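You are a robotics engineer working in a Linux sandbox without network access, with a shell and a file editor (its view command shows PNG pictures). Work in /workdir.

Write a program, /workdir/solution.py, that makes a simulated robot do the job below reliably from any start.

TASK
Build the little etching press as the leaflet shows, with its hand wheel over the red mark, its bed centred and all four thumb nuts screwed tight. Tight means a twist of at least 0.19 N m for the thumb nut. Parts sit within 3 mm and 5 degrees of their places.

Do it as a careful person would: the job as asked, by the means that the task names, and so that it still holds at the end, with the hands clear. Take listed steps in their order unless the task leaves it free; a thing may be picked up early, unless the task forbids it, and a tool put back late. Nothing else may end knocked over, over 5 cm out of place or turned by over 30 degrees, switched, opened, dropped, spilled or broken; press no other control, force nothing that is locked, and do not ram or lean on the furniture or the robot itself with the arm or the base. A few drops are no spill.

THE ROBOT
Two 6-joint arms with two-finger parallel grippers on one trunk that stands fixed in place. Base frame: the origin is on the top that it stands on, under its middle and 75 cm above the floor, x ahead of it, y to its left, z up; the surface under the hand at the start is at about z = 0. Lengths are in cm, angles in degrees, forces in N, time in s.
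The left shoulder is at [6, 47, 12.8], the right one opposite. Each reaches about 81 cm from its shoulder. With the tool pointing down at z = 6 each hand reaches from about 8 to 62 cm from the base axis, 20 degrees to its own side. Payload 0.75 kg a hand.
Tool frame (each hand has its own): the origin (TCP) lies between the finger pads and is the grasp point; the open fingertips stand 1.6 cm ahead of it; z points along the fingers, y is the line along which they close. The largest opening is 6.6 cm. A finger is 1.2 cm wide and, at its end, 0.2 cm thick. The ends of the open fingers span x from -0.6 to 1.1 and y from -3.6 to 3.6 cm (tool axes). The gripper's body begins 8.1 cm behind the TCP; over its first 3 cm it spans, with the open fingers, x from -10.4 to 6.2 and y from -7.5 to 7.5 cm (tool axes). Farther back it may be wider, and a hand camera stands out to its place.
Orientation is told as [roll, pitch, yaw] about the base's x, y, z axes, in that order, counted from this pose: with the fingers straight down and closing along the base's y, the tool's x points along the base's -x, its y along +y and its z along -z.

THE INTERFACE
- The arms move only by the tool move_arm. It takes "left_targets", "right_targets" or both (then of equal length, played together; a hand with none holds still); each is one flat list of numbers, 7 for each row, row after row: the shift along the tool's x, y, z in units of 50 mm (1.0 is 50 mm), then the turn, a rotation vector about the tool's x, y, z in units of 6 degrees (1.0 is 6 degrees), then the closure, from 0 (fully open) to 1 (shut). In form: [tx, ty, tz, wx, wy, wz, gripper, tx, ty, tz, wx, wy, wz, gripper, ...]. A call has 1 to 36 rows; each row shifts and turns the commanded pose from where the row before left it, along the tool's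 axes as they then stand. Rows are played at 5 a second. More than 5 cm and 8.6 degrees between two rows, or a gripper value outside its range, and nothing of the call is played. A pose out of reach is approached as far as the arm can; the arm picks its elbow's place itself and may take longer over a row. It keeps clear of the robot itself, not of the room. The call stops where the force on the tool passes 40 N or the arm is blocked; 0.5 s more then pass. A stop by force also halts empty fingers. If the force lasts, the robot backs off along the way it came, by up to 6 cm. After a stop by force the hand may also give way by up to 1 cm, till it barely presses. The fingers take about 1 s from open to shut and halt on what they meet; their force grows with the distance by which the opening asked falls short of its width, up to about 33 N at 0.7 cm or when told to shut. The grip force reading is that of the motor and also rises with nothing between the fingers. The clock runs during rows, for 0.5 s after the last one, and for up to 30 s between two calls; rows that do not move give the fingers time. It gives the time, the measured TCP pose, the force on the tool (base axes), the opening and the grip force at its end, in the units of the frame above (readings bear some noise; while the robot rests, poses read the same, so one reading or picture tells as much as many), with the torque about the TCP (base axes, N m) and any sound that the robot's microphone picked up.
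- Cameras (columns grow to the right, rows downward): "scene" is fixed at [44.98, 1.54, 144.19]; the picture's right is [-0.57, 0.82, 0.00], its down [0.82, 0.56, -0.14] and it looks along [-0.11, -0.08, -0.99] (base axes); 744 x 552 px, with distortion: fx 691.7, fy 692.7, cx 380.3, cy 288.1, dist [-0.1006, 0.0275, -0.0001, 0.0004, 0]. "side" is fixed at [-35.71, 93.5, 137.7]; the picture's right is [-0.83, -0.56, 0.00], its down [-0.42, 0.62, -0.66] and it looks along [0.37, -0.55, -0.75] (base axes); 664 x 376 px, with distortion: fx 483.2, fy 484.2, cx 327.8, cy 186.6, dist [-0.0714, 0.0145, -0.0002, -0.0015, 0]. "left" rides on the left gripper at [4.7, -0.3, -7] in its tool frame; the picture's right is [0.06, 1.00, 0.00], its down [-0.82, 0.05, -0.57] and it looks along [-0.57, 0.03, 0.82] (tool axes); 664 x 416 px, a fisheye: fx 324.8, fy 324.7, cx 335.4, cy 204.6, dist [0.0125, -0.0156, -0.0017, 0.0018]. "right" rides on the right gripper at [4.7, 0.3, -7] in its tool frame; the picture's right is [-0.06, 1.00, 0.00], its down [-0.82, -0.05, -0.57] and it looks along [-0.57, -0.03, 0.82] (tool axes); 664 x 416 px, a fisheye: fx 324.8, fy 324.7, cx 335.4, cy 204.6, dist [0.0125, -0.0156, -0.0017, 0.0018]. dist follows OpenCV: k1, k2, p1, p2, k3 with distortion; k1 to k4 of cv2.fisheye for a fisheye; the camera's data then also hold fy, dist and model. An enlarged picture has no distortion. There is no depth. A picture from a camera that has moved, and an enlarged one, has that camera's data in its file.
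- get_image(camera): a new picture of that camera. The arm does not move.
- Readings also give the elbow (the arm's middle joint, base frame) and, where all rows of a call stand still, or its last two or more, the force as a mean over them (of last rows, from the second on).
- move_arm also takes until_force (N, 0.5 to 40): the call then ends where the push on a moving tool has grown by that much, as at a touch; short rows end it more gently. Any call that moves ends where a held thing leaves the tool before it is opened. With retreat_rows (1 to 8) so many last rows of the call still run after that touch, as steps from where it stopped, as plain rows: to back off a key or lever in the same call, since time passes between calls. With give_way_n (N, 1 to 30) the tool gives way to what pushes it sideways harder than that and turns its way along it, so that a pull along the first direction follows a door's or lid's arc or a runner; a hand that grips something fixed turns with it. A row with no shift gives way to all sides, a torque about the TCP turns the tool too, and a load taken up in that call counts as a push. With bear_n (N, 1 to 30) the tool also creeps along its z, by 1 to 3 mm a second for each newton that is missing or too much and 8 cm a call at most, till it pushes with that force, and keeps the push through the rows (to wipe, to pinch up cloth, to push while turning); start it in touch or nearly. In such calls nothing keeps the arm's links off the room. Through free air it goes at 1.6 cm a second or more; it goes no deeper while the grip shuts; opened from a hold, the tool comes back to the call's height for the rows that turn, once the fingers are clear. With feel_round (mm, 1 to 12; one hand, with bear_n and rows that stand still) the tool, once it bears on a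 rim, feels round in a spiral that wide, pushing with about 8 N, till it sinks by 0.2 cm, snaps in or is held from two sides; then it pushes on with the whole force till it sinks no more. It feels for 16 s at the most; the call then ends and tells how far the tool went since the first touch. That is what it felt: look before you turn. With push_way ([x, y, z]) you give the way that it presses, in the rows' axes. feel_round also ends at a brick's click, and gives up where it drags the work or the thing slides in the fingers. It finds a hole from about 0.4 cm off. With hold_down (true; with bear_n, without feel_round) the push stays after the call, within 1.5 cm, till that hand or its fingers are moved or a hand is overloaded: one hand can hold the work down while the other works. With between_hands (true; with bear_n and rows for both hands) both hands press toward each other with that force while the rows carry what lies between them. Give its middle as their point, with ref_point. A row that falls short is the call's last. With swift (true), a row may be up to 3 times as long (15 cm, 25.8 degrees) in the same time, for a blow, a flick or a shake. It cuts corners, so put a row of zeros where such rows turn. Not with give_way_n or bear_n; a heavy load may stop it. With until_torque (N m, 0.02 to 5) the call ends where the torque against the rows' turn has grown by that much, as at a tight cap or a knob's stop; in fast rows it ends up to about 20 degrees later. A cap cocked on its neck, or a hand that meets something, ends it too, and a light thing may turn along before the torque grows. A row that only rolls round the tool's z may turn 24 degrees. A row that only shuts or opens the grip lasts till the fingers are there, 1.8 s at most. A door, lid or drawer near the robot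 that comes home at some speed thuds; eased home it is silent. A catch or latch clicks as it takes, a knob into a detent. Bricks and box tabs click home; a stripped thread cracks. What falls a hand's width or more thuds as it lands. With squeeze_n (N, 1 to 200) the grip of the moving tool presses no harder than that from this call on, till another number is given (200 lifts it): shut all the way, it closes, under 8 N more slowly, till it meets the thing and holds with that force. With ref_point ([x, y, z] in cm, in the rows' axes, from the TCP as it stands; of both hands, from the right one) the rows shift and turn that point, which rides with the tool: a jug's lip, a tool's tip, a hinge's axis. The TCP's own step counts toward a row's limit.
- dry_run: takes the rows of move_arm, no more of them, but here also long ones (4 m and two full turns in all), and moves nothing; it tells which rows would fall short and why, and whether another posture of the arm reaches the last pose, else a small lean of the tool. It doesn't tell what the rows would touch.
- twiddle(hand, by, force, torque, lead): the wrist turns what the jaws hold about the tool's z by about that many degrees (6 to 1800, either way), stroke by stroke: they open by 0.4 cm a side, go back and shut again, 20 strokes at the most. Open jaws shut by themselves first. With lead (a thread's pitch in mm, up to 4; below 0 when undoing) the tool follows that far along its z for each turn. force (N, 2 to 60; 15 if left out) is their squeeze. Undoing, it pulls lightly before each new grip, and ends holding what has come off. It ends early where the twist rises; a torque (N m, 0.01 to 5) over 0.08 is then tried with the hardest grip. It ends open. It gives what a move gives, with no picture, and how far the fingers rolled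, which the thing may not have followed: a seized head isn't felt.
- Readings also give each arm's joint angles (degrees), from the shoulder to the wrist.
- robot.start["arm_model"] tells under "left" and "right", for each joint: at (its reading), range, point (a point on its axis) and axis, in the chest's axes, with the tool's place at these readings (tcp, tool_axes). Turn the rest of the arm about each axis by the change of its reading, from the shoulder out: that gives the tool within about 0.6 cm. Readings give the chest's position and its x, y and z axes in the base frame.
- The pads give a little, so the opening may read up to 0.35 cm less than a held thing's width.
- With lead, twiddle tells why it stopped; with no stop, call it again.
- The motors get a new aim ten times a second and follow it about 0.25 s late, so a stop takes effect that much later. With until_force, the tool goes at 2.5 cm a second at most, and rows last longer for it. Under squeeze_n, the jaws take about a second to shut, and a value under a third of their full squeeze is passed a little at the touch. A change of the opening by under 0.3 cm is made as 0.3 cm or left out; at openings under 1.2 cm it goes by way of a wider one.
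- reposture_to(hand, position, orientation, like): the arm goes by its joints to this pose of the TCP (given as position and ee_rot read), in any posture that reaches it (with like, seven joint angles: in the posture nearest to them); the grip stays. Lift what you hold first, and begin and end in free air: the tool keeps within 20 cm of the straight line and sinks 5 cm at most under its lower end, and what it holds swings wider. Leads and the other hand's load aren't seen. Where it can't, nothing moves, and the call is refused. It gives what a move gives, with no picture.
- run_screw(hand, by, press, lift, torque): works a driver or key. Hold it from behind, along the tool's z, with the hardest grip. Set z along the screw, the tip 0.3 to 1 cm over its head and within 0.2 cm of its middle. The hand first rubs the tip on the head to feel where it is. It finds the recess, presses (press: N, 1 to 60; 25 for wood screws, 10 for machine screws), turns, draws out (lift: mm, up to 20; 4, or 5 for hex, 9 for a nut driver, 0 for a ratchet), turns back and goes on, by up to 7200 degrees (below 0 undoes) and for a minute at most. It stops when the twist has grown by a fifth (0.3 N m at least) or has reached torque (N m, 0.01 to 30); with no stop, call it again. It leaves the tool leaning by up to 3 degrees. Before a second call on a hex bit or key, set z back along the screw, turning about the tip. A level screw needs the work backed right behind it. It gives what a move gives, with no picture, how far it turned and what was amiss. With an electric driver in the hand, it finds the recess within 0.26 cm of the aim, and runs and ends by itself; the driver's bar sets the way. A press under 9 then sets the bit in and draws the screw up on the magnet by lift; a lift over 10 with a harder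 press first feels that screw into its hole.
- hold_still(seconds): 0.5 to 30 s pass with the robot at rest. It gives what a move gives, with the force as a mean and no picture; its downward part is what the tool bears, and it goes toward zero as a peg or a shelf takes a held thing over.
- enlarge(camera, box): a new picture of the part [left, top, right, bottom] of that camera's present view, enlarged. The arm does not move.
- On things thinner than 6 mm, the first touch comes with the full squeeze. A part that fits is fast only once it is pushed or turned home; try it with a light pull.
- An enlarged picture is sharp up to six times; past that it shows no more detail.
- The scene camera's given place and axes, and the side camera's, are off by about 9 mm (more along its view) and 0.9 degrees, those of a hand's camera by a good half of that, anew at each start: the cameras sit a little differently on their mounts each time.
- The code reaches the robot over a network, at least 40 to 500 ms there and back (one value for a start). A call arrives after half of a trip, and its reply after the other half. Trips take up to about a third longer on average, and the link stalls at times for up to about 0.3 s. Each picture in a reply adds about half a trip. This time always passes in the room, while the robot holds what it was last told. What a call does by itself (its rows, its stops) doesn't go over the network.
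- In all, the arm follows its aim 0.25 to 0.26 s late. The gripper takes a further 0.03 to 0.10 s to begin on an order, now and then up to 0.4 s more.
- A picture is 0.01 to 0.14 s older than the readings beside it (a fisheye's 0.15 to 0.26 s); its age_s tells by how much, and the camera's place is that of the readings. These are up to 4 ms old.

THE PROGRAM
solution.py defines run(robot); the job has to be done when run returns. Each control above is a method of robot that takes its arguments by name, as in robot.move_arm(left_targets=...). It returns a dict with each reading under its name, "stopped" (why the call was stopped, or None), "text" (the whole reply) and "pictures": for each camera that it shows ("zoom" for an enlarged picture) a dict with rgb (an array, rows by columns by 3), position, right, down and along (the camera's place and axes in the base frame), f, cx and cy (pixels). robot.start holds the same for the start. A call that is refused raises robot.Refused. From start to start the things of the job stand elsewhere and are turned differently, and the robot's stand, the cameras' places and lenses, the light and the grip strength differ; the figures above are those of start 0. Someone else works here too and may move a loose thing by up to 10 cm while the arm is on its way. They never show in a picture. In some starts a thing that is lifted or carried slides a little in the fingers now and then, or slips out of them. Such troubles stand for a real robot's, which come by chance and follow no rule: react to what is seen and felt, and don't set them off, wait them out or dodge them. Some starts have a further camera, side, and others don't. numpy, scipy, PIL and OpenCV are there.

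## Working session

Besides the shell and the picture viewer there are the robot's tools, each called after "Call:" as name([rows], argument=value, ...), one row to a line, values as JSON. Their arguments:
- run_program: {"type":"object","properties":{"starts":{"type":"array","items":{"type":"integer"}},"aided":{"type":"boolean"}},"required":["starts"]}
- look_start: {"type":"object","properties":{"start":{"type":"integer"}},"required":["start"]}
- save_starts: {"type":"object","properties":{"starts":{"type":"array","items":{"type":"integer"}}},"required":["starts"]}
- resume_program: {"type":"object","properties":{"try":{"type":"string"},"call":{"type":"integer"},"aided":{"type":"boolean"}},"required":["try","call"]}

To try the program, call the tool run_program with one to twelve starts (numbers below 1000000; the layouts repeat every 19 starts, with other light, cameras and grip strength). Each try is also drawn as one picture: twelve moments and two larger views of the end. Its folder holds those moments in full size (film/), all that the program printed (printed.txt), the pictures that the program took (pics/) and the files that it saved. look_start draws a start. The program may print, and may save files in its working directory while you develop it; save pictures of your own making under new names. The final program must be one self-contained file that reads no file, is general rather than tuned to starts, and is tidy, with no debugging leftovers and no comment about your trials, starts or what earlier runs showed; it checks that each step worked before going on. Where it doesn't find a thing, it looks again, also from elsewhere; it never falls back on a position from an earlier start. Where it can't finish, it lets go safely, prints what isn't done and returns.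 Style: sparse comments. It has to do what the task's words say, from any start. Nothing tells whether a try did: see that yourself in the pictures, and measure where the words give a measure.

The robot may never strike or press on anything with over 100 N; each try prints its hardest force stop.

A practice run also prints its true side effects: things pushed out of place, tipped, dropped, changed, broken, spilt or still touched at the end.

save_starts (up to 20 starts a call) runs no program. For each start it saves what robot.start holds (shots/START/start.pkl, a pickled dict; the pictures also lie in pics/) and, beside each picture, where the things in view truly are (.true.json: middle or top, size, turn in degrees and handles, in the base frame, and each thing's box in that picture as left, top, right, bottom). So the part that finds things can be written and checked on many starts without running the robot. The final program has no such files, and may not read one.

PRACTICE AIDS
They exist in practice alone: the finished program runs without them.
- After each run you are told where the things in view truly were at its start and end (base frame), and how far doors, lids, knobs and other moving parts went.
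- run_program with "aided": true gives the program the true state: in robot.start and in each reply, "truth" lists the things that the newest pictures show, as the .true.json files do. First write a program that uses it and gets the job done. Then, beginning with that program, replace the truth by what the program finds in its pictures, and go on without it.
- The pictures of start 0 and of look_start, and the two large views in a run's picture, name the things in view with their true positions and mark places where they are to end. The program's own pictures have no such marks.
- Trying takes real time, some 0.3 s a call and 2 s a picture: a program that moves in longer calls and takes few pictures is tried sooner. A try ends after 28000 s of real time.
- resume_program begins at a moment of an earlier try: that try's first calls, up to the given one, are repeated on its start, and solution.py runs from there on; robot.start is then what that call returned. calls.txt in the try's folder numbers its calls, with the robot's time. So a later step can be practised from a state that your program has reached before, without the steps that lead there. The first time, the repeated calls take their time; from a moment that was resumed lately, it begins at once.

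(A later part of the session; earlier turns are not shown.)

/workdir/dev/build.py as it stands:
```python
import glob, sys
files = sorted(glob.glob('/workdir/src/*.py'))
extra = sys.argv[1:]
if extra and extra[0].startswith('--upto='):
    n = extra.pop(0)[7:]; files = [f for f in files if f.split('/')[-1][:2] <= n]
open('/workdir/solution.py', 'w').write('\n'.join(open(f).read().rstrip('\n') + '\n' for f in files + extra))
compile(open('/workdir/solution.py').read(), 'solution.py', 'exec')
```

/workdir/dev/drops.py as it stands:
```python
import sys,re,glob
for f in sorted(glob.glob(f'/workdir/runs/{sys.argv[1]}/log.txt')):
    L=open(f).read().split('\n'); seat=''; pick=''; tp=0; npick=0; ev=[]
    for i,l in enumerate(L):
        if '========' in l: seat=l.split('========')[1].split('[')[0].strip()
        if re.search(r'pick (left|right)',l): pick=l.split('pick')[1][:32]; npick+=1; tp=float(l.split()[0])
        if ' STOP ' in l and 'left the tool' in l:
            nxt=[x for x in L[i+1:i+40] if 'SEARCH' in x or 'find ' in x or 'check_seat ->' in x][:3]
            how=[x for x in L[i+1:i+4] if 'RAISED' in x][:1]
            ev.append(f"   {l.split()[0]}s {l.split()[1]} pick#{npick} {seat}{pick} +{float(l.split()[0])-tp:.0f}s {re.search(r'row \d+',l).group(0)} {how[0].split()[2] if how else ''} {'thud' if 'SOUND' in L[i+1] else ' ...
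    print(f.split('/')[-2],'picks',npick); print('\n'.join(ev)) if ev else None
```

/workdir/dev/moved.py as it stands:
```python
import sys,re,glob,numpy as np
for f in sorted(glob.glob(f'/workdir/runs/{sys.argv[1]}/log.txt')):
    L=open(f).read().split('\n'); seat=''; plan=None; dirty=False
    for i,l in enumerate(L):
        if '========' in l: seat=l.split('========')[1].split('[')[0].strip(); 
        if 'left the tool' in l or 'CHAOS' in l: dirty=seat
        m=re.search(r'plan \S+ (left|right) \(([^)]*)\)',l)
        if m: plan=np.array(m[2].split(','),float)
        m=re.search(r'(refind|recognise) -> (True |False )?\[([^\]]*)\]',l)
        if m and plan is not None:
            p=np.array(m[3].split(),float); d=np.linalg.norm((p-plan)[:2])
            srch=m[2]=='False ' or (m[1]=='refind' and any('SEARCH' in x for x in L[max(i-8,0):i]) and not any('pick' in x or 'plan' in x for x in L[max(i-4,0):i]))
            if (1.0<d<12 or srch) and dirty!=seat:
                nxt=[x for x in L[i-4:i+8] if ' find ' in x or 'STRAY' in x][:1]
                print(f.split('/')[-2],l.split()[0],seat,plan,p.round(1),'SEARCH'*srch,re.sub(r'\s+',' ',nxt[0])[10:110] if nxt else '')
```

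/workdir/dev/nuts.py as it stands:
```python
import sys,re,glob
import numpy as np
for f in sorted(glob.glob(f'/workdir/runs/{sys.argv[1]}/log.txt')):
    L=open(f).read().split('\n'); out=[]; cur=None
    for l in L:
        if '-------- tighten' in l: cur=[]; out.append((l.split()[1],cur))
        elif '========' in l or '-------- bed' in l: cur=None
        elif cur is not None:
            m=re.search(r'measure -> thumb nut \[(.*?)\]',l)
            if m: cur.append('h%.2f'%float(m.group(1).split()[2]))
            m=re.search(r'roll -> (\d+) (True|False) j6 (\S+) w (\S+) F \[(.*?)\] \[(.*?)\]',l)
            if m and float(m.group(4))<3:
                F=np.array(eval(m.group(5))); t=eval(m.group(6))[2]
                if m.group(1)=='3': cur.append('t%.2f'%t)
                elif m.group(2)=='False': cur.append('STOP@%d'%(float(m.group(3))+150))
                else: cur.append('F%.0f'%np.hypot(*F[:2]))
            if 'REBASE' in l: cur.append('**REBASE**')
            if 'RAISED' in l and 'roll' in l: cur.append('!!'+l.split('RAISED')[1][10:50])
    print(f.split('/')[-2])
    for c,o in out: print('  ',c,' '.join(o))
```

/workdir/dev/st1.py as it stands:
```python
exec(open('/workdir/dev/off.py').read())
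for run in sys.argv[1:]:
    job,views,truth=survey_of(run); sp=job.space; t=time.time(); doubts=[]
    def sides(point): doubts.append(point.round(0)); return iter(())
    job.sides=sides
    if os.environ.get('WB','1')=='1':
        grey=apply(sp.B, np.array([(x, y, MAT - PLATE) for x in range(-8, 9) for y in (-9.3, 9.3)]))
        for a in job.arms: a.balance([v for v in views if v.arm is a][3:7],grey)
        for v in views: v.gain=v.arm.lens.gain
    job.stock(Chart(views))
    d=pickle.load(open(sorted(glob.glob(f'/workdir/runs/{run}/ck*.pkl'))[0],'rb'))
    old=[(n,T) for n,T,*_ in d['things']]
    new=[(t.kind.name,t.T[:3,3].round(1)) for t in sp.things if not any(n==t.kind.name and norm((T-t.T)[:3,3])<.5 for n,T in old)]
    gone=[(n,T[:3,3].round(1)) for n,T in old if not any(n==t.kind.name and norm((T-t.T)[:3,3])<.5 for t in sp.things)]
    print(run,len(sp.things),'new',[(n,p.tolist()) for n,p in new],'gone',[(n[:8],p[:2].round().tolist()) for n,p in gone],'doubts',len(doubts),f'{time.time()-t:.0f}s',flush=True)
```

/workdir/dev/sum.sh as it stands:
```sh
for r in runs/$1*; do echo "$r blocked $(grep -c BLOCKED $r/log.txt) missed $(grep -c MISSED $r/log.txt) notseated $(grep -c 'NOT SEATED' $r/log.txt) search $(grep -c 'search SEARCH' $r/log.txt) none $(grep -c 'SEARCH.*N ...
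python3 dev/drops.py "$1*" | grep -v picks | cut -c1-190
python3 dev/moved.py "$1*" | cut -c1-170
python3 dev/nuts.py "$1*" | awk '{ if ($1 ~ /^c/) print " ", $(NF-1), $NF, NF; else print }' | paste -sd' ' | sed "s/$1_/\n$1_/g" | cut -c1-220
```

```bash
cd /workdir; grep -E "find (thumb|sleeve)|DOUBT|calibrate" runs/030_start204/log.txt | head -16 | cut -c1-330; sed 's#^for run in#NUT.leans=[]; NUT.tilts=NUT.tilts[:3]\nfor run in#' dev/st1.py > /tmp/st0.py; timeout 200 python3 /tmp/st0.py 030_start204 | cut -c1-250; cat /tmp/o5.txt
```

```text
    39 c26  calibrate -> right 7 views gain [1.03 1.04 1.  ] x [-0.    0.19 -0.7   1.93 -0.97  0.32 -0.   -0.   -0.08  0.22  0.26 -0.7   0.41  0.64 -0.53 -0.23 -0.1   0.01  0.01  0.02] B [33.01 -6.03  2.  ] yaw1 tilt0.0
   111 c75  calibrate -> left 7 views gain [1.02 1.04 1.  ] x [ 0.65  0.18  0.05  0.11  1.79 -0.03  0.27  0.12 -0.07 -0.13 -0.12 -0.17  0.18  0.11 -0.44  0.01  0.02  0.    0.    0.  ] B [33.01 -6.03  2.  ] yaw1 tilt0.0
   146 c102  find thumb nut  next 0.00 | 0.64 [ 33.05 -37.25   1.48] yaw-2 tilt0.6 | 0.63 [ 34.42 -56.95   0.85] yaw-1 tilt0.0 | 0.63 [ 46.48 -38.53   1.63] yaw-4 tilt0.0 | 0.58 [ 33.22 -45.61   1.64] yaw-3 tilt0.0
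   146 c102  find sleeve  next 0.64 | 0.67 [ 26.05 -46.64   1.5 ] yaw-0 tilt0.0 | 0.66 [ 18.56 -18.26   0.7 ] yaw-0 tilt0.0 | 0.65 [ 20.62 -30.13   0.7 ] yaw0 tilt0.0 | 0.64 [ 19.48 -43.31   0.7 ] yaw-0 tilt0.0 | 0.40 [22.4  16.27  1.6 ] yaw-82 tilt90.0 | 0.30 [ 1.99 37.43  0.8 ] yaw-168 tilt90.0
030_start204 14 new [] gone [('thumb nu', [33.0, -37.0]), ('thumb nu', [46.0, -38.0]), ('thumb nu', [33.0, -46.0]), ('sleeve', [26.0, -47.0]), ('sleeve', [20.0, -43.0])] doubts 8 40s
191 798 0.63 t0 -> 0.62 t0 d0.02 | 191 927 0.63 t0 -> 0.62 t0 d0.01 | 191 1055 0.64 t0 -> 0.64 t0 d0.01 | 191 1177 0.72 t2 -> 0.72 t0 d0.07 | 191 1196 0.67 t0 -> 0.66 t0 d0.01 | 193 642 0.66 t0 -> 0.66 t0 d0.01 | 193 679 0.31 t93 -> 0.64 t59 d0.46 | 193 684 0.39 t2 -> 0.69 t59 d0.38 | 193 719 0.32 t88 -> 0.55 t59 d0.75 | 193 724 0.35 t87 -> 0.50 t59 d0.33 | 193 828 0.61 t1 -> 0.60 t0 d0.01 | 193 989 0.67 t0 -> 0.67 t0 d0.00 | 193 1009 0.71 t0 -> 0.71 t0 d0.02 | 193 1149 0.61 t0 -> 0.61 t0 d0.01 | 193 1321 0.35 t90 -> 0.71 t59 d0.54 | 193 1329 0.36 t97 -> 0.72 t59 d0.15 | 193 1392 0.39 t1 -> 0.69 t59 d0.31 | 193 1398 0.28 t90 -> 0.50 t59 d0.27 | 194 701 0.67 t0 -> 0.67 t0 d0.01 | 194 831 0.62 t0 -> 0.61 t0 d0.01 | 194 956 0.67 t0 -> 0.67 t0 d0.00 | 194 1081 0.66 t2 -> 0.66 t0 d0.07 | 194 1101 0.70 t0 -> 0.70 t0 d0.00 | 197 614 0.62 t0 -> 0.62 t0 d0.00 | 197 750 0.61 t1 -> 0.60 t0 d0.01 | 197 770 0.67 t0 -> 0.66 t0 d0.00 | 197 901 0.61 t0 -> 0.61 t0 d0.00 | 197 1034 0.74 t0 -> 0.74 t0 d0.00 | 197 1054 0.66 t0 -> 0.65 t0 d0.00 | 198 799 0.73 t0 -> 0.72 t0 d0.01 | 198 937 0.63 t0 -> 0.63 t0 d0.01 | 198 1094 0.69 t0 -> 0.69 t0 d0.01 | 198 1233 0.78 t3 -> 0.74 t0 d0.07 | 198 1252 0.72 t0 -> 0.72 t0 d0.01 | 200 643 0.63 t0 -> 0.63 t0 d0.01 | 200 766 0.67 t0 -> 0.67 t0 d0.00 | 200 900 0.66 t0 -> 0.65 t0 d0.01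 | 200 1026 0.66 t0 -> 0.65 t0 d0.00 | 200 1048 0.69 t0 -> 0.69 t0 d0.00 | 3.022094671542828
```

```bash
cd /workdir; rm -rf src_v12; cp -r src src_v12; echo "LIMIT=3600" > dev/lim.py; python3 dev/build.py dev/trace.py dev/lim.py
```

```text
(no output)
```

Call:
run_program(starts=[220,221,222,223,224,225,226,227,228,233], aided=false)

```text
start 220: the program ran to its end; ended at 1873 s after 1267 calls; force stops 0; side effects: none; picture: runs/036_start220/film.png
truly, at the start (base frame, cm): bearing block middle [49.5, 5.8, 2.3], turned 6.0 degrees; bearing block middle [47.7, 16.1, 2.3], turned -118.0 degrees; bearing block middle [24.1, 16.4, 2.3], turned 54.0 degrees; bearing block middle [47.5, 32.4, 2.3], turned 39.0 degrees; lower press roller middle [37.9, 12.0, 2.6], turned -180.0 degrees; thin bed roller middle [35.8, 27.0, 2.0], turned -180.0 degrees; thin bed roller middle [41.8, 27.0, 2.0], turned -180.0 degrees; spacer sleeve middle [28.6, 3.5, 1.5], turned 68.0 degrees; spacer sleeve middle [47.8, -21.1, 1.5], turned 176.0 degrees; spacer sleeve middle [23.3, -49.2, 0.7], turned 148.0 degrees; spacer sleeve middle [18.3, -46.6, 0.7], turned -49.0 degrees; press bed middle [22.5, -28.8, 1.4], turned -10.0 degrees; top press roller middle [39.9, -36.6, 3.9], turned -180.0 degrees; bridge bar middle [27.3, 26.5, 1.3], turned -90.0 degrees; bridge bar middle [28.5, 36.7, 0.5], turned 98.0 degrees; thumb nut middle [49.6, -30.8, 1.7], turned 66.0 degrees
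truly, at the end (base frame, cm): bearing block middle [32.8, -1.4, 7.9], turned 89.0 degrees; bearing block middle [32.8, -11.5, 7.9], turned -90.0 degrees; bearing block middle [32.7, -11.5, 3.5], turned 90.0 degrees; bearing block middle [32.8, -1.4, 3.5], turned 91.0 degrees; lower press roller middle [32.7, -6.4, 4.3], turned 180.0 degrees; thin bed roller middle [40.3, -6.3, 5.0], turned -180.0 degrees; thin bed roller middle [25.3, -6.4, 5.0], turned -180.0 degrees; spacer sleeve middle [35.9, -11.4, 5.7], turned 124.0 degrees; spacer sleeve middle [29.9, -11.4, 5.7], turned 175.0 degrees; spacer sleeve middle [29.8, -1.4, 5.7], turned -3.0 degrees; spacer sleeve middle [35.8, -1.5, 5.7], turned -158.0 degrees; press bed middle [32.9, -6.5, 6.4], turned -90.0 degrees; top press roller middle [32.8, -8.0, 8.7], turned 180.0 degrees; bridge bar middle [32.8, -11.5, 9.9], turned 90.0 degrees; bridge bar middle [32.8, -1.5, 9.9], turned -91.0 degrees; thumb nut middle [29.8, -1.4, 11.2], turned 55.0 degrees

start 221: the program ran to its end; ended at 1756 s after 1210 calls; force stops 0; side effects: none; picture: runs/036_start221/film.png
truly, at the start (base frame, cm): bearing block middle [27.1, 16.2, 2.3], turned 171.0 degrees; bearing block middle [47.3, 30.9, 2.3], turned -157.0 degrees; bearing block middle [18.0, 23.0, 1.9], turned 66.0 degrees; bearing block middle [46.4, 20.2, 2.3], turned -45.0 degrees; lower press roller middle [37.9, 17.0, 2.6], turned -180.0 degrees; thin bed roller middle [35.8, 32.0, 2.0], turned -180.0 degrees; thin bed roller middle [41.8, 32.0, 2.0], turned -180.0 degrees; spacer sleeve middle [29.6, -28.2, 1.5], turned 176.0 degrees; spacer sleeve middle [31.8, -24.6, 1.5], turned 162.0 degrees; spacer sleeve middle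 [25.4, -40.2, 1.5], turned 111.0 degrees; spacer sleeve middle [18.0, -35.6, 0.7], turned -10.0 degrees; press bed middle [33.3, -16.3, 1.4], turned -90.0 degrees; top press roller middle [39.9, -31.6, 3.9], turned -180.0 degrees; bridge bar middle [29.0, 28.6, 1.3], turned 106.0 degrees; bridge bar middle [27.8, 40.2, 1.2], turned 6.0 degrees; thumb nut middle [48.2, -12.2, 1.7], turned 159.0 degrees
truly, at the end (base frame, cm): bearing block middle [32.8, -6.5, 7.9], turned 90.0 degrees; bearing block middle [32.7, -6.5, 3.5], turned -90.0 degrees; bearing block middle [32.8, 3.6, 7.9], turned 90.0 degrees; bearing block middle [32.7, 3.5, 3.5], turned 90.0 degrees; lower press roller middle [32.7, -1.6, 4.3], turned 180.0 degrees; thin bed roller middle [25.3, -1.4, 5.0], turned 180.0 degrees; thin bed roller middle [40.2, -1.5, 5.0], turned 0.0 degrees; spacer sleeve middle [29.8, -6.5, 5.7], turned 132.0 degrees; spacer sleeve middle [35.8, -6.4, 5.7], turned 125.0 degrees; spacer sleeve middle [29.8, 3.6, 5.7], turned -19.0 degrees; spacer sleeve middle [35.8, 3.6, 5.7], turned -130.0 degrees; press bed middle [32.7, -1.5, 6.4], turned 90.0 degrees; top press roller middle [32.7, -2.9, 8.7], turned -180.0 degrees; bridge bar middle [32.7, -6.5, 9.9], turned -90.0 degrees; bridge bar middle [32.9, 3.6, 9.9], turned -91.0 degrees; thumb nut middle [35.8, 3.5, 11.2], turned -36.0 degrees

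start 222: the program ran to its end; ended at 1858 s after 1211 calls; force stops 0; side effects: none; picture: runs/036_start222/film.png
truly, at the start (base frame, cm): bearing block middle [13.7, 14.5, 1.5], turned -16.0 degrees; bearing block middle [42.3, 39.0, 2.3], turned 35.0 degrees; bearing block middle [23.1, 17.2, 2.3], turned -61.0 degrees; bearing block middle [17.8, 24.1, 2.3], turned -86.0 degrees; lower press roller middle [32.9, 17.0, 2.6], turned -180.0 degrees; thin bed roller middle [30.8, 32.0, 2.0], turned -180.0 degrees; thin bed roller middle [36.8, 32.0, 2.0], turned -180.0 degrees; spacer sleeve middle [35.4, -45.4, 0.7], turned 2.0 degrees; spacer sleeve middle [13.8, -22.4, 0.7], turned 166.0 degrees; spacer sleeve middle [17.8, -45.2, 0.7], turned -72.0 degrees; spacer sleeve middle [13.5, -37.0, 0.7], turned -175.0 degrees; press bed middle [25.5, -15.1, 1.4], turned 100.0 degrees; top press roller middle [34.9, -31.6, 3.9], turned -180.0 degrees; bridge bar middle [22.3, 31.5, 1.3], turned -90.0 degrees; bridge bar middle [27.6, 41.0, 1.1], turned 50.0 degrees; thumb nut middle [41.5, -16.7, 1.7], turned -48.0 degrees
truly, at the end (base frame, cm): bearing block middle [27.7, -6.6, 3.5], turned 90.0 degrees; bearing block middle [27.8, -6.6, 7.9], turned 90.0 degrees; bearing block middle [27.8, 3.5, 7.9], turned -91.0 degrees; bearing block middle [27.8, 3.6, 3.5], turned -90.0 degrees; lower press roller middle [27.8, -1.5, 4.3], turned 0.0 degrees; thin bed roller middle [35.3, -1.4, 5.0], turned 0.0 degrees; thin bed roller middle [20.3, -1.3, 5.0], turned 0.0 degrees; spacer sleeve middle [24.8, 3.5, 5.7], turned -134.0 degrees; spacer sleeve middle [24.8, -6.5, 5.7], turned -48.0 degrees; spacer sleeve middle [30.8, 3.4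, 5.7], turned -174.0 degrees; spacer sleeve middle [30.8, -6.6, 5.7], turned 50.0 degrees; press bed middle [27.7, -1.5, 6.4], turned -90.0 degrees; top press roller middle [27.9, -3.1, 8.7], turned 180.0 degrees; bridge bar middle [27.9, 3.5, 9.9], turned -91.0 degrees; bridge bar middle [27.8, -6.6, 9.9], turned -90.0 degrees; thumb nut middle [24.8, -6.5, 11.2], turned 118.0 degrees

start 223: the program ran to its end; ended at 1709 s after 1232 calls; force stops 1, the hardest at 40 N; side effects: none; picture: runs/036_start223/film.png
truly, at the start (base frame, cm): bearing block middle [47.4, 8.1, 2.3], turned -9.0 degrees; bearing block middle [27.3, 11.5, 2.3], turned -90.0 degrees; bearing block middle [27.3, 16.5, 2.3], turned -90.0 degrees; bearing block middle [18.6, 16.6, 1.5], turned 4.0 degrees; lower press roller middle [37.8, 12.0, 2.6], turned -180.0 degrees; thin bed roller middle [35.8, 27.0, 2.0], turned -180.0 degrees; thin bed roller middle [41.8, 27.0, 2.0], turned -180.0 degrees; spacer sleeve middle [18.2, -18.5, 0.7], turned -14.0 degrees; spacer sleeve middle [20.2, -30.5, 0.7], turned 47.0 degrees; spacer sleeve middle [25.4, -47.0, 1.5], turned -126.0 degrees; spacer sleeve middle [18.9, -43.6, 0.7], turned 103.0 degrees; press bed middle [36.4, -22.0, 1.4], turned -103.0 degrees; top press roller middle [39.9, -36.6, 3.9], turned -180.0 degrees; bridge bar middle [27.3, 26.5, 1.3], turned -90.0 degrees; bridge bar middle [29.3, 36.8, 1.0], turned 144.0 degrees; thumb nut middle [45.9, -39.1, 1.7], turned -160.0 degrees
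truly, at the end (base frame, cm): bearing block middle [32.8, -1.5, 7.9], turned 89.0 degrees; bearing block middle [32.8, -1.5, 3.5], turned -90.0 degrees; bearing block middle [32.8, -11.5, 7.9], turned 90.0 degrees; bearing block middle [32.8, -11.5, 3.5], turned 90.0 degrees; lower press roller middle [32.8, -6.5, 4.3], turned 180.0 degrees; thin bed roller middle [25.4, -6.4, 5.0], turned -180.0 degrees; thin bed roller middle [40.4, -6.5, 5.0], turned 0.0 degrees; spacer sleeve middle [29.9, -11.4, 5.7], turned 105.0 degrees; spacer sleeve middle [35.8, -11.4, 5.7], turned 48.0 degrees; spacer sleeve middle [29.8, -1.4, 5.7], turned 87.0 degrees; spacer sleeve middle [35.9, -1.4, 5.7], turned 11.0 degrees; press bed middle [32.8, -6.4, 6.4], turned 90.0 degrees; top press roller middle [32.8, -8.1, 8.7], turned -180.0 degrees; bridge bar middle [32.8, -11.5, 9.9], turned 90.0 degrees; bridge bar middle [32.8, -1.5, 9.9], turned 90.0 degrees; thumb nut middle [35.8, -11.5, 11.2], turned 7.0 degrees

start 224: the program ran to its end; ended at 2089 s after 1232 calls; force stops 0; side effects: none; picture: runs/036_start224/film.png
truly, at the start (base frame, cm): bearing block middle [42.3, 15.7, 2.3], turned -94.0 degrees; bearing block middle [13.8, 6.3, 1.5], turned -9.0 degrees; bearing block middle [22.3, 21.5, 2.3], turned -90.0 degrees; bearing block middle [40.9, 27.9, 2.3], turned -12.0 degrees; lower press roller middle [32.9, 17.0, 2.6], turned 180.0 degrees; thin bed roller middle [30.8, 32.0, 2.0], turned 180.0 degrees; thin bed roller middle [36.8, 32.0, 2.0], turned 180.0 degrees; spacer sleeve middle [41.8, -30.8, 1.5], turned 93.0 degrees; spacer sleeve middle [40.4, -8.2, 1.5], turned -177.0 degrees; spacer sleeve middle [19.9, -49.7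, 0.7], turned 52.0 degrees; spacer sleeve middle [13.8, -34.7, 0.7], turned 135.0 degrees; press bed middle [28.3, -16.3, 1.4], turned -90.0 degrees; top press roller middle [34.9, -31.6, 3.9], turned -180.0 degrees; bridge bar middle [22.3, 29.3, 1.3], turned 179.0 degrees; bridge bar middle [26.8, 40.8, 1.1], turned -167.0 degrees; thumb nut middle [42.7, -35.0, 1.7], turned -49.0 degrees
truly, at the end (base frame, cm): bearing block middle [27.8, -6.5, 7.9], turned 90.0 degrees; bearing block middle [27.8, -6.5, 3.5], turned 90.0 degrees; bearing block middle [27.8, 3.6, 3.5], turned -90.0 degrees; bearing block middle [27.9, 3.6, 7.9], turned -91.0 degrees; lower press roller middle [27.9, -1.4, 4.3], turned 180.0 degrees; thin bed roller middle [20.3, -1.5, 5.0], turned 0.0 degrees; thin bed roller middle [35.3, -1.4, 5.0], turned -180.0 degrees; spacer sleeve middle [24.8, -6.4, 5.7], turned 32.0 degrees; spacer sleeve middle [24.8, 3.6, 5.7], turned 71.0 degrees; spacer sleeve middle [30.9, -6.4, 5.7], turned -156.0 degrees; spacer sleeve middle [30.8, 3.6, 5.7], turned -25.0 degrees; press bed middle [27.7, -1.3, 6.4], turned 90.0 degrees; top press roller middle [27.8, -3.1, 8.7], turned 180.0 degrees; bridge bar middle [27.8, 3.5, 9.9], turned -91.0 degrees; bridge bar middle [27.8, -6.5, 9.9], turned 90.0 degrees; thumb nut middle [24.8, -6.4, 11.2], turned 129.0 degrees

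start 225: the program ran to its end; ended at 2028 s after 1268 calls; force stops 0; side effects: none; picture: runs/036_start225/film.png
truly, at the start (base frame, cm): bearing block middle [33.0, 12.1, 2.3], turned -9.0 degrees; bearing block middle [45.6, 20.2, 2.3], turned -172.0 degrees; bearing block middle [25.2, 14.7, 2.3], turned -51.0 degrees; bearing block middle [27.3, 21.5, 2.3], turned -90.0 degrees; lower press roller middle [37.8, 12.0, 2.6], turned -180.0 degrees; thin bed roller middle [35.8, 27.0, 2.0], turned -180.0 degrees; thin bed roller middle [41.8, 27.0, 2.0], turned -180.0 degrees; spacer sleeve middle [45.9, -10.1, 1.5], turned -48.0 degrees; spacer sleeve middle [18.2, -19.5, 0.7], turned -59.0 degrees; spacer sleeve middle [17.9, -40.0, 0.7], turned 146.0 degrees; spacer sleeve middle [20.9, -51.6, 0.7], turned -104.0 degrees; press bed middle [33.3, -21.3, 1.4], turned -90.0 degrees; top press roller middle [39.9, -36.6, 3.9], turned -180.0 degrees; bridge bar middle [27.3, 26.5, 1.3], turned -90.0 degrees; bridge bar middle [35.2, 44.3, 0.5], turned 4.0 degrees; thumb nut middle [32.9, -29.5, 1.7], turned -30.0 degrees
truly, at the end (base frame, cm): bearing block middle [32.9, -1.4, 7.9], turned 89.0 degrees; bearing block middle [32.9, -11.5, 3.5], turned -90.0 degrees; bearing block middle [32.8, -1.4, 3.5], turned -90.0 degrees; bearing block middle [32.9, -11.5, 7.9], turned -90.0 degrees; lower press roller middle [32.9, -6.3, 4.3], turned -180.0 degrees; thin bed roller middle [40.3, -6.4, 5.0], turned -1.0 degrees; thin bed roller middle [25.3, -6.4, 5.0], turned 0.0 degrees; spacer sleeve middle [29.9, -1.4, 5.7], turned 17.0 degrees; spacer sleeve middle [29.8, -11.5, 5.7], turned -39.0 degrees; spacer sleeve middle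 [35.9, -1.4, 5.7], turned -65.0 degrees; spacer sleeve middle [35.8, -11.5, 5.7], turned -148.0 degrees; press bed middle [32.8, -6.5, 6.4], turned 90.0 degrees; top press roller middle [32.9, -8.2, 8.7], turned -180.0 degrees; bridge bar middle [32.8, -11.5, 9.9], turned 90.0 degrees; bridge bar middle [32.8, -1.5, 9.9], turned 90.0 degrees; thumb nut middle [29.8, -11.4, 11.2], turned 133.0 degrees

start 226: the program ran to its end; ended at 2562 s after 1675 calls; force stops 0; side effects: none; picture: runs/036_start226/film.png
truly, at the start (base frame, cm): bearing block middle [51.4, 21.5, 2.1], turned 49.0 degrees; bearing block middle [44.7, 37.1, 0.9], turned -82.0 degrees; bearing block middle [29.7, 10.8, 2.3], turned -76.0 degrees; bearing block middle [27.3, 21.5, 2.3], turned -90.0 degrees; lower press roller middle [37.9, 12.0, 2.6], turned -180.0 degrees; thin bed roller middle [35.8, 27.0, 2.0], turned -180.0 degrees; thin bed roller middle [41.8, 27.0, 2.0], turned -180.0 degrees; spacer sleeve middle [23.4, -32.2, 1.5], turned 138.0 degrees; spacer sleeve middle [51.2, -29.5, 0.7], turned 92.0 degrees; spacer sleeve middle [19.2, -43.9, 0.7], turned 65.0 degrees; spacer sleeve middle [20.1, -38.4, 0.7], turned -95.0 degrees; press bed middle [34.3, -19.2, 1.4], turned 95.0 degrees; top press roller middle [39.9, -36.6, 3.9], turned -180.0 degrees; bridge bar middle [27.3, 26.5, 1.3], turned -90.0 degrees; bridge bar middle [27.0, 35.8, 1.1], turned 146.0 degrees; thumb nut middle [18.1, -15.7, 0.9], turned 106.0 degrees
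truly, at the end (base frame, cm): bearing block middle [32.8, -11.6, 3.5], turned -90.0 degrees; bearing block middle [32.8, -1.5, 7.9], turned -91.0 degrees; bearing block middle [32.8, -1.6, 3.5], turned -90.0 degrees; bearing block middle [32.8, -11.6, 7.9], turned -90.0 degrees; lower press roller middle [32.8, -6.6, 4.3], turned 180.0 degrees; thin bed roller middle [40.3, -6.6, 5.0], turned 180.0 degrees; thin bed roller middle [25.3, -6.4, 5.0], turned 0.0 degrees; spacer sleeve middle [29.8, -11.6, 5.7], turned 4.0 degrees; spacer sleeve middle [35.8, -1.6, 5.7], turned -53.0 degrees; spacer sleeve middle [29.8, -1.5, 5.7], turned -84.0 degrees; press bed middle [32.8, -6.6, 6.4], turned 90.0 degrees; top press roller middle [32.8, -8.2, 8.7], turned 179.0 degrees; bridge bar middle [32.8, -11.6, 9.9], turned 89.0 degrees; bridge bar middle [32.8, -1.5, 9.9], turned 89.0 degrees; thumb nut middle [26.6, -13.1, 3.1], turned -176.0 degrees; thumb nut middle [29.8, -1.5, 11.2], turned -132.0 degrees
Not finished: no thumb nut was found that the fingers can take. Not in place: thumb nut. Nuts not tight: 1.

start 227: the program ran to its end; ended at 1759 s after 1213 calls; force stops 0; side effects: none; picture: runs/036_start227/film.png
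truly, at the start (base frame, cm): bearing block middle [50.9, 28.4, 2.1], turned -128.0 degrees; bearing block middle [27.3, 11.5, 2.3], turned -90.0 degrees; bearing block middle [44.1, 17.7, 2.3], turned 180.0 degrees; bearing block middle [26.1, 17.8, 2.3], turned -131.0 degrees; lower press roller middle [37.8, 12.0, 2.6], turned -180.0 degrees; thin bed roller middle [35.8, 27.0, 2.0], turned -180.0 degrees; thin bed roller middle [41.8, 27.0, 2.0], turned -180.0 degrees; spacer sleeve middle [49.2, -15.9, 1.5], turned -52.0 degrees; spacer sleeve middle [18.4, -22.7, 0.7], turned 97.0 degrees; spacer sleeve middle [16.4, -38.8, 0.7], turned 141.0 degrees; spacer sleeve middle [19.7, -48.9, 0.7], turned 2.0 degrees; press bed middle [33.3, -21.3, 1.4], turned -90.0 degrees; top press roller middle [39.9, -36.6, 3.9], turned -180.0 degrees; bridge bar middle [27.3, 26.5, 1.3], turned -90.0 degrees; bridge bar middle [34.8, 37.9, 0.9], turned -25.0 degrees; thumb nut middle [47.3, -28.7, 1.7], turned 30.0 degrees
truly, at the end (base frame, cm): bearing block middle [32.7, -1.4, 3.5], turned -90.0 degrees; bearing block middle [32.8, -1.5, 7.9], turned 89.0 degrees; bearing block middle [32.8, -11.5, 3.5], turned -90.0 degrees; bearing block middle [32.8, -11.5, 7.9], turned 90.0 degrees; lower press roller middle [32.8, -6.5, 4.3], turned -180.0 degrees; thin bed roller middle [25.3, -6.5, 5.0], turned 0.0 degrees; thin bed roller middle [40.3, -6.5, 5.0], turned 0.0 degrees; spacer sleeve middle [29.8, -11.5, 5.7], turned -59.0 degrees; spacer sleeve middle [29.8, -1.5, 5.7], turned -58.0 degrees; spacer sleeve middle [35.8, -1.5, 5.7], turned 28.0 degrees; spacer sleeve middle [35.8, -11.6, 5.7], turned -144.0 degrees; press bed middle [32.9, -6.5, 6.4], turned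 89.0 degrees; top press roller middle [32.8, -8.1, 8.7], turned 180.0 degrees; bridge bar middle [32.7, -11.5, 9.9], turned 90.0 degrees; bridge bar middle [32.7, -1.5, 9.9], turned -91.0 degrees; thumb nut middle [35.8, -1.5, 11.2], turned -36.0 degrees

start 228: the program ran to its end; ended at 1817 s after 1222 calls; force stops 0; side effects: none; picture: runs/036_start228/film.png
truly, at the start (base frame, cm): bearing block middle [46.6, 22.7, 2.3], turned -156.0 degrees; bearing block middle [25.2, 6.6, 2.3], turned -76.0 degrees; bearing block middle [47.3, 11.6, 2.3], turned 42.0 degrees; bearing block middle [23.7, 21.1, 2.3], turned 93.0 degrees; lower press roller middle [37.9, 12.0, 2.6], turned -180.0 degrees; thin bed roller middle [35.8, 27.0, 2.0], turned -180.0 degrees; thin bed roller middle [41.8, 27.0, 2.0], turned -180.0 degrees; spacer sleeve middle [18.7, -23.3, 0.7], turned -77.0 degrees; spacer sleeve middle [19.1, -11.5, 0.7], turned 97.0 degrees; spacer sleeve middle [19.5, -52.6, 0.7], turned 31.0 degrees; spacer sleeve middle [18.6, -39.9, 0.7], turned -1.0 degrees; press bed middle [33.3, -21.3, 1.4], turned -90.0 degrees; top press roller middle [39.9, -36.6, 3.9], turned -180.0 degrees; bridge bar middle [27.3, 26.5, 1.3], turned -90.0 degrees; bridge bar middle [29.3, 34.4, 1.3], turned 91.0 degrees; thumb nut middle [12.1, -13.5, 0.9], turned -154.0 degrees
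truly, at the end (base frame, cm): bearing block middle [32.8, -1.4, 3.5], turned -90.0 degrees; bearing block middle [32.8, -11.4, 3.5], turned 90.0 degrees; bearing block middle [32.9, -1.4, 7.9], turned -90.0 degrees; bearing block middle [32.9, -11.5, 7.9], turned 90.0 degrees; lower press roller middle [32.8, -6.4, 4.3], turned -180.0 degrees; thin bed roller middle [25.3, -6.4, 5.0], turned 0.0 degrees; thin bed roller middle [40.4, -6.4, 5.0], turned 0.0 degrees; spacer sleeve middle [29.9, -1.4, 5.7], turned -142.0 degrees; spacer sleeve middle [29.8, -11.4, 5.7], turned -176.0 degrees; spacer sleeve middle [35.9, -1.4, 5.7], turned -69.0 degrees; spacer sleeve middle [35.8, -11.4, 5.7], turned 156.0 degrees; press bed middle [32.9, -6.4, 6.4], turned 90.0 degrees; top press roller middle [32.9, -8.0, 8.7], turned 180.0 degrees; bridge bar middle [32.9, -1.5, 9.9], turned -90.0 degrees; bridge bar middle [32.8, -11.5, 9.9], turned 90.0 degrees; thumb nut middle [29.8, -11.4, 11.2], turned -53.0 degrees

start 233: the program ran to its end; ended at 1913 s after 1300 calls; force stops 0; side effects: none; picture: runs/036_start233/film.png
truly, at the start (base frame, cm): bearing block middle [48.0, -0.1, 2.3], turned 35.0 degrees; bearing block middle [47.9, 8.2, 2.3], turned -57.0 degrees; bearing block middle [18.7, 15.4, 1.5], turned 31.0 degrees; bearing block middle [18.5, 3.0, 1.5], turned -33.0 degrees; lower press roller middle [37.9, 12.0, 2.6], turned 180.0 degrees; thin bed roller middle [35.8, 27.0, 2.0], turned 180.0 degrees; thin bed roller middle [41.8, 27.0, 2.0], turned 180.0 degrees; spacer sleeve middle [19.1, -30.4, 0.7], turned -51.0 degrees; spacer sleeve middle [18.7, -14.4, 0.7], turned 71.0 degrees; spacer sleeve middle [18.9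, -42.4, 0.7], turned 6.0 degrees; spacer sleeve middle [25.4, -42.0, 1.5], turned 99.0 degrees; press bed middle [40.1, -19.8, 1.4], turned -97.0 degrees; top press roller middle [39.9, -36.6, 3.9], turned -180.0 degrees; bridge bar middle [27.3, 26.5, 1.3], turned -90.0 degrees; bridge bar middle [26.8, 35.4, 1.1], turned -136.0 degrees; thumb nut middle [48.8, -29.4, 1.7], turned -82.0 degrees
truly, at the end (base frame, cm): bearing block middle [32.8, -1.4, 7.9], turned 90.0 degrees; bearing block middle [32.8, -11.6, 7.9], turned 90.0 degrees; bearing block middle [32.8, -1.5, 3.5], turned -90.0 degrees; bearing block middle [32.8, -11.6, 3.5], turned 90.0 degrees; lower press roller middle [32.8, -6.6, 4.3], turned -180.0 degrees; thin bed roller middle [25.3, -6.5, 5.0], turned 0.0 degrees; thin bed roller middle [40.3, -6.5, 5.0], turned 180.0 degrees; spacer sleeve middle [29.8, -11.5, 5.7], turned 85.0 degrees; spacer sleeve middle [35.9, -1.5, 5.7], turned 155.0 degrees; spacer sleeve middle [29.8, -1.5, 5.7], turned -53.0 degrees; press bed middle [32.7, -6.5, 6.4], turned -90.0 degrees; top press roller middle [32.8, -8.2, 8.7], turned 180.0 degrees; bridge bar middle [32.8, -11.6, 9.9], turned -90.0 degrees; bridge bar middle [32.8, -1.6, 9.9], turned 90.0 degrees; thumb nut middle [29.8, -11.5, 11.2], turned 74.0 degrees; thumb nut middle [35.8, -11.5, 11.2], turned -8.0 degrees
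```

```bash
cd /workdir; bash dev/sum.sh 036 | cut -c1-220; grep -n "STOP" runs/036_start223/log.txt | grep -v "torque grew" | cut -c1-250; grep -v -E "glide|roll|anchor|  fit |lower ->|base_seen|measure" runs/036_start226/log.txt | awk '/======== thumb/{f=1} f' | cut -c1-175 | grep -n -E "SEARCH|=====|find|recognise|STRAY|pick|MISS|BACK|plan inf|FOUND|insert|SEATED" | head -90
```

```text
runs/036_start220 blocked 0 missed 0 notseated 0 search 1 none 0 doubt 0 rebase 2 ease 0 aside 0 gain [1.05 1.05 1. ] gain [1.07 1.05 1. ] 
runs/036_start221 blocked 0 missed 0 notseated 0 search 0 none 0 doubt 0 rebase 2 ease 0 aside 0 gain [1.09 1.05 1. ] gain [1.13 1.08 1. ] 
runs/036_start222 blocked 0 missed 0 notseated 0 search 3 none 0 doubt 0 rebase 2 ease 0 aside 0 gain [1. 1.03 1.02] gain [1. 1.04 1.04] 
runs/036_start223 blocked 0 missed 0 notseated 0 search 1 none 0 doubt 0 rebase 2 ease 0 aside 0 gain [1.02 1.02 1. ] gain [1. 1.01 1.01] 
runs/036_start224 blocked 1 missed 1 notseated 0 search 1 none 0 doubt 0 rebase 2 ease 0 aside 0 gain [1.16 1.11 1. ] gain [1.12 1.09 1. ] 
runs/036_start225 blocked 0 missed 0 notseated 0 search 0 none 0 doubt 0 rebase 2 ease 0 aside 0 gain [1. 1.02 1. ] gain [1.04 1.03 1. ] 
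runs/036_start226 blocked 0 missed 0 notseated 2 search 4 none 1 doubt 19 rebase 2 ease 0 aside 0 gain [1. 1.06 1.11] gain [1. 1.03 1.07] 
runs/036_start227 blocked 1 missed 0 notseated 0 search 0 none 0 doubt 0 rebase 2 ease 0 aside 0 gain [1. 1. 1.01] gain [1.08 1.02 1. ] 
runs/036_start228 blocked 0 missed 0 notseated 0 search 1 none 0 doubt 0 rebase 2 ease 0 aside 0 gain [1. 1.04 1.06] gain [1. 1.05 1.07] 
runs/036_start233 blocked 0 missed 0 notseated 1 search 2 none 0 doubt 0 rebase 2 ease 1 aside 0 gain [1.07 1.05 1. ] gain [1.11 1.06 1. ] 
   458s c266 pick#6 thin roller left (31.1,32.0,2.0) l9 e118 r0 +11s row 7 go  -> search SEARCH  [37.25 20.05 0. ] ; find  next 0.00 | 0.36 [34.46 25.09 1.99] yaw22 tilt0.0
   964s c615 pick#18 bridge bar left (22.6,31.5,1.2) l1 e124 r0 +12s row 5 go  -> search SEARCH  [26.53 27.21 0. ] ; find  next 0.43 | 0.75 [24.65 31.16 1.28] yaw173 tilt0.0 | 0
   760s c530 pick#16 bearing block left (47.4,8.7,2.2) l9 e44 r0.0 +9s row 6 glide  -> search SEARCH  [47.65 9.38 0. ] ; find  next 0.31 | 0.77 [47.08 9.08 2.29] yaw82 tilt0.1
   265s c149 pick#2 bearing block right (13.9,0.0,1.5) l0 e68 r0. +14s row 7 go  -> search SEARCH  [16.05 -0.6 0. ] ; find  next 0.74 | 0.32 [28.89 7.44 1.7 ] yaw-163 tilt90.0
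   985s c636 pick#19 bearing block right (14.0,-0.1,1.5) l0 e69 r0 +12s row 5 go  -> search SEARCH  [15.22 -0.37 0. ] ; find  next 0.33 | 0.64 [11.37 2.65 0.88] yaw-109 tilt90.0
   1331s c856 pick#27 bridge bar right (32.6,-11.5,10.9) l3 e66  +9s row 6 glide  -> check_seat -> SEATED [ 0. -0. 0.]
   1409s c908 pick#29 thumb nut right (17.8,-15.6,0.9) l0 e105  +17s row 22 go thud -> search SEARCH  [ 29.45 -11.37 0. ] ; find  next 0.01
   1387s c950 pick#22 thumb nut right (33.2,-36.1,1.6) l0 e113  +15s row 6 glide  -> search SEARCH  [ 33.26 -36.06 0. ] ; find  next 0.00 | 0.52 [ 32.05 -37.6 1.94] yaw70 tilt92.2
036_start220 531 sleeve [ 48.2 -22.2   1.5] [ 48.2 -22.2   1.5] SEARCH find sleeve next 0.46 | 0.66 [ 39.77 -21.38 1.5 ] yaw-0 tilt0.0 | 0.31 [ 50.58 -34.31 0.8 ] yaw39 t
036_start222 211 bearing block [14.  14.5  1.5] [14.  14.5  1.5] SEARCH find sleeve next 0.82 | 0.65 [ 35.74 -45.41 0.69] yaw-0 tilt0.0 | 0.62 [ 14.05 -22.36 0.71] yaw0 t
036_start224 663 bed [ 27.9 -16.7   1.4] [ 27.9 -16.6   1.4] SEARCH find bed next 0.53 | 0.76 [ 31.59 -21.84 1.38] yaw-0 tilt0.0
036_start228 790 bearing block [48.  10.9  2.3] [48.  10.9  2.3] SEARCH find bearing block next 0.28 | 0.64 [45.18 15.88 2.27] yaw130 tilt0.0
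036_start233 202 bearing block [20.6  1.9  1.5] [20.6  1.9  1.5] SEARCH find sleeve next 0.73 | 0.71 [ 20.22 -15.48 0.7 ] yaw0 tilt0.0 | 0.63 [ 20.08 -31.54 0.7 ] yaw-0 t

036_start220   t0.41 h-0.04 33   t0.39 h-0.02 34   t0.41 h-0.02 35   t0.46 h0.00 33 
036_start221   t0.43 h-0.02 29   t0.38 h-0.01 27   t0.39 h-0.00 25   t0.39 h-0.01 26 
036_start222   t0.39 h-0.04 27   t0.43 h-0.02 28   t0.41 h-0.01 26   t0.43 h-0.04 35 
036_start223   t0.40 h-0.02 28   t0.38 h-0.02 26   t0.45 h-0.01 26   t0.43 h-0.00 27 
036_start224   t0.42 h-0.02 34   t0.39 h0.03 27   t0.43 h0.00 32   t0.42 h-0.03 27 
036_start225   t0.39 h-0.02 33   t0.39 h-0.02 26   t0.41 h-0.03 31   t0.38 h-0.04 45 
036_start226   t0.40 h-0.02 28   t0.39 h-0.04 36   t0.42 h-0.03 35 
036_start227   t0.38 h-0.02 28   t0.38 h-0.01 34   t0.43 h-0.00 33   t0.44 h0.01 26 
036_start228   t0.43 h-0.01 36   t0.43 h-0.01 35   t0.43 h-0.02 32   t0.40 h0.02 33 
036_start233   t0.39 h-0.02 26   t0.43 h-0.03 27   t0.40 h-0.03 26   t0.39 h-0.02 26
376:   524 c348      STOP move_arm stopped in row 3 (right hand): the force on the tool passed its limit at 40 N (the readings are from after the stop); the commanded pose is now the me []
621:   760 c530     STOP move_arm stopped in row 6 (left hand): the held thing left the tool; the commanded pose is now the measured one []
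1:  1379 c895  fill ======== thumb nut [-3.   -5.   10.05] cpu183 MB347
3:  1392 c901   recognise -> True [ 17.82 -15.59   0.85] yaw-14 tilt0.0
5:  1392 c901   pick right (17.8,-15.6,0.9) l0 e105 r0.00 o4.0
6:  1403 c907   pick -> ok w2.38
9:  1409 c908   back_off BACK right
10:  1410 c910   back_off BACK right
13:  1427 c926    search SEARCH thumb nut [ 29.45 -11.37   0.  ]
16:  1449 c937     find thumb nut  next 0.01
17:  1449 c937     find thumb nut FALLEN next 0.12 | 0.33 [ 26.25 -12.68   2.84] yaw-5 tilt0.0
19:  1460 c942     recognise -> False DOUBTFUL [ 26.25 -12.68   2.84] yaw-5 tilt0.0
20:  1465 c947     recognise -> False DOUBTFUL [ 26.25 -12.68   2.84] yaw-5 tilt0.0
23:  1503 c975     find thumb nut  next 0.00
24:  1503 c975     find thumb nut FALLEN next 0.26 | 0.29 [ 26.2  -12.65   3.25] yaw20 tilt90.0
26:  1516 c980     recognise -> False DOUBTFUL [ 26.2  -12.65   3.25] yaw20 tilt90.0
27:  1525 c985     recognise -> False DOUBTFUL [ 26.2  -12.65   3.25] yaw20 tilt90.0
30:  1573 c1014     find thumb nut  next 0.16
31:  1573 c1014     find thumb nut FALLEN next 0.21 | 0.41 [23.59 -4.62  3.25] yaw-91 tilt90.0
33:  1598 c1020     recognise -> False DOUBTFUL [23.59 -4.62  3.25] yaw-91 tilt90.0
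34:  1607 c1025     recognise -> False DOUBTFUL [23.59 -4.62  3.25] yaw-91 tilt90.0
37:  1644 c1053     find thumb nut  next 0.00
38:  1644 c1053     find thumb nut FALLEN next 0.23
41:  1695 c1082     find thumb nut  next 0.23 | 0.33 [ 26.54 -12.73   3.14] yaw125 tilt59.0
42:  1695 c1082     find thumb nut FALLEN next 0.44 | 0.34 [23.28 -4.42  3.25] yaw-97 tilt90.0 | 0.32 [23.27 -6.65  3.25] yaw-98 tilt90.0
44:  1724 c1088     recognise -> False DOUBTFUL [ 26.54 -12.73   3.14] yaw125 tilt59.0
45:  1728 c1093     recognise -> False DOUBTFUL [ 26.54 -12.73   3.14] yaw125 tilt59.0
47:  1738 c1098     recognise -> False DOUBTFUL [23.28 -4.42  3.25] yaw-97 tilt90.0
48:  1746 c1103     recognise -> False DOUBTFUL [23.28 -4.42  3.25] yaw-97 tilt90.0
50:  1754 c1108     recognise -> False DOUBTFUL [23.27 -6.65  3.25] yaw-98 tilt90.0
51:  1765 c1114     recognise -> False DOUBTFUL [23.27 -6.65  3.25] yaw-98 tilt90.0
52:  1765 c1114    search -> FOUND False
53:  1765 c1114   check_seat -> NOT SEATED [-0.02 -0.02  0.07]
55:  1772 c1119   recognise -> True [ 37.13 -48.89   0.84] yaw5 tilt0.0
57:  1772 c1119   pick right (37.1,-48.9,0.8) l0 e110 r0.00 o4.0
58:  1783 c1125   pick -> ok w2.38
62:  1789 c1129   insert right (29.5,-11.3,12.1) l0 e74 r0.10 o3.3
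64:  1795 c1133   insert -> in
67:  1797 c1137   check_seat -> SEATED [ 0. -0.  0.]
69:  1934 c1241   back_off BACK right
70:  1936 c1243  fill ======== thumb nut [-3.    5.   10.05] cpu248 MB353
72:  1950 c1249   recognise -> True [ 30.11 -34.05   1.65] yaw0 tilt0.0
74:  1950 c1249   pick right (30.1,-34.0,1.7) l0 e118 r0.00 o4.0
75:  1965 c1255   pick -> ok w2.28
79:  1978 c1260   insert right (29.4,-1.3,12.1) l0 e46 r0.10 o3.3
81:  1987 c1268   insert -> in
84:  1989 c1272   check_seat -> SEATED [0. 0. 0.]
86:  1991 c1273   back_off BACK right
87:  2144 c1399   back_off BACK right
88:  2147 c1401  fill ======== thumb nut [ 3.   -5.   10.05] cpu260 MB353
90:  2155 c1406   recognise -> True [ 29.15 -53.02   0.81] yaw10 tilt0.0
92:  2155 c1406   pick right (29.2,-53.0,0.8) l0 e125 r0.00 o4.0
93:  2172 c1412   pick -> ok w2.38
97:  2177 c1416   insert right (35.5,-11.3,12.1) l0 e64 r0.10 o3.3
99:  2183 c1421   insert -> in
102:  2186 c1425   check_seat -> SEATED [ 0. -0.  0.]
104:  2325 c1534   back_off BACK right
105:  2328 c1536  fill ======== thumb nut [ 3.    5.   10.05] cpu274 MB353
106:  2328 c1536   search SEARCH thumb nut None
109:  2372 c1565    find thumb nut  next 0.00
110:  2372 c1565    find thumb nut FALLEN next 0.11 | 0.55 [ 26.1  -12.33   2.85] yaw-1 tilt0.0
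112:  2389 c1571    recognise -> False DOUBTFUL [ 26.1  -12.33   2.85] yaw-1 tilt0.0
113:  2393 c1576    recognise -> False DOUBTFUL [ 26.1  -12.33   2.85] yaw-1 tilt0.0
116:  2433 c1604    find thumb nut  next 0.00
117:  2433 c1604    find thumb nut FALLEN next 0.28 | 0.39 [ 26.19 -12.66   2.85] yaw-0 tilt0.0
119:  2444 c1609    recognise -> False DOUBTFUL [ 26.19 -12.66   2.85] yaw-0 tilt0.0
120:  2450 c1614    recognise -> False DOUBTFUL [ 26.19 -12.66   2.85] yaw-0 tilt0.0
123:  2493 c1644    find thumb nut  next 0.77
124:  2493 c1644    find thumb nut FALLEN next 0.41
127:  2546 c1673    find thumb nut  next 0.01
128:  2546 c1673    find thumb nut FALLEN next 0.13
129:  2546 c1673   search -> FOUND False
```

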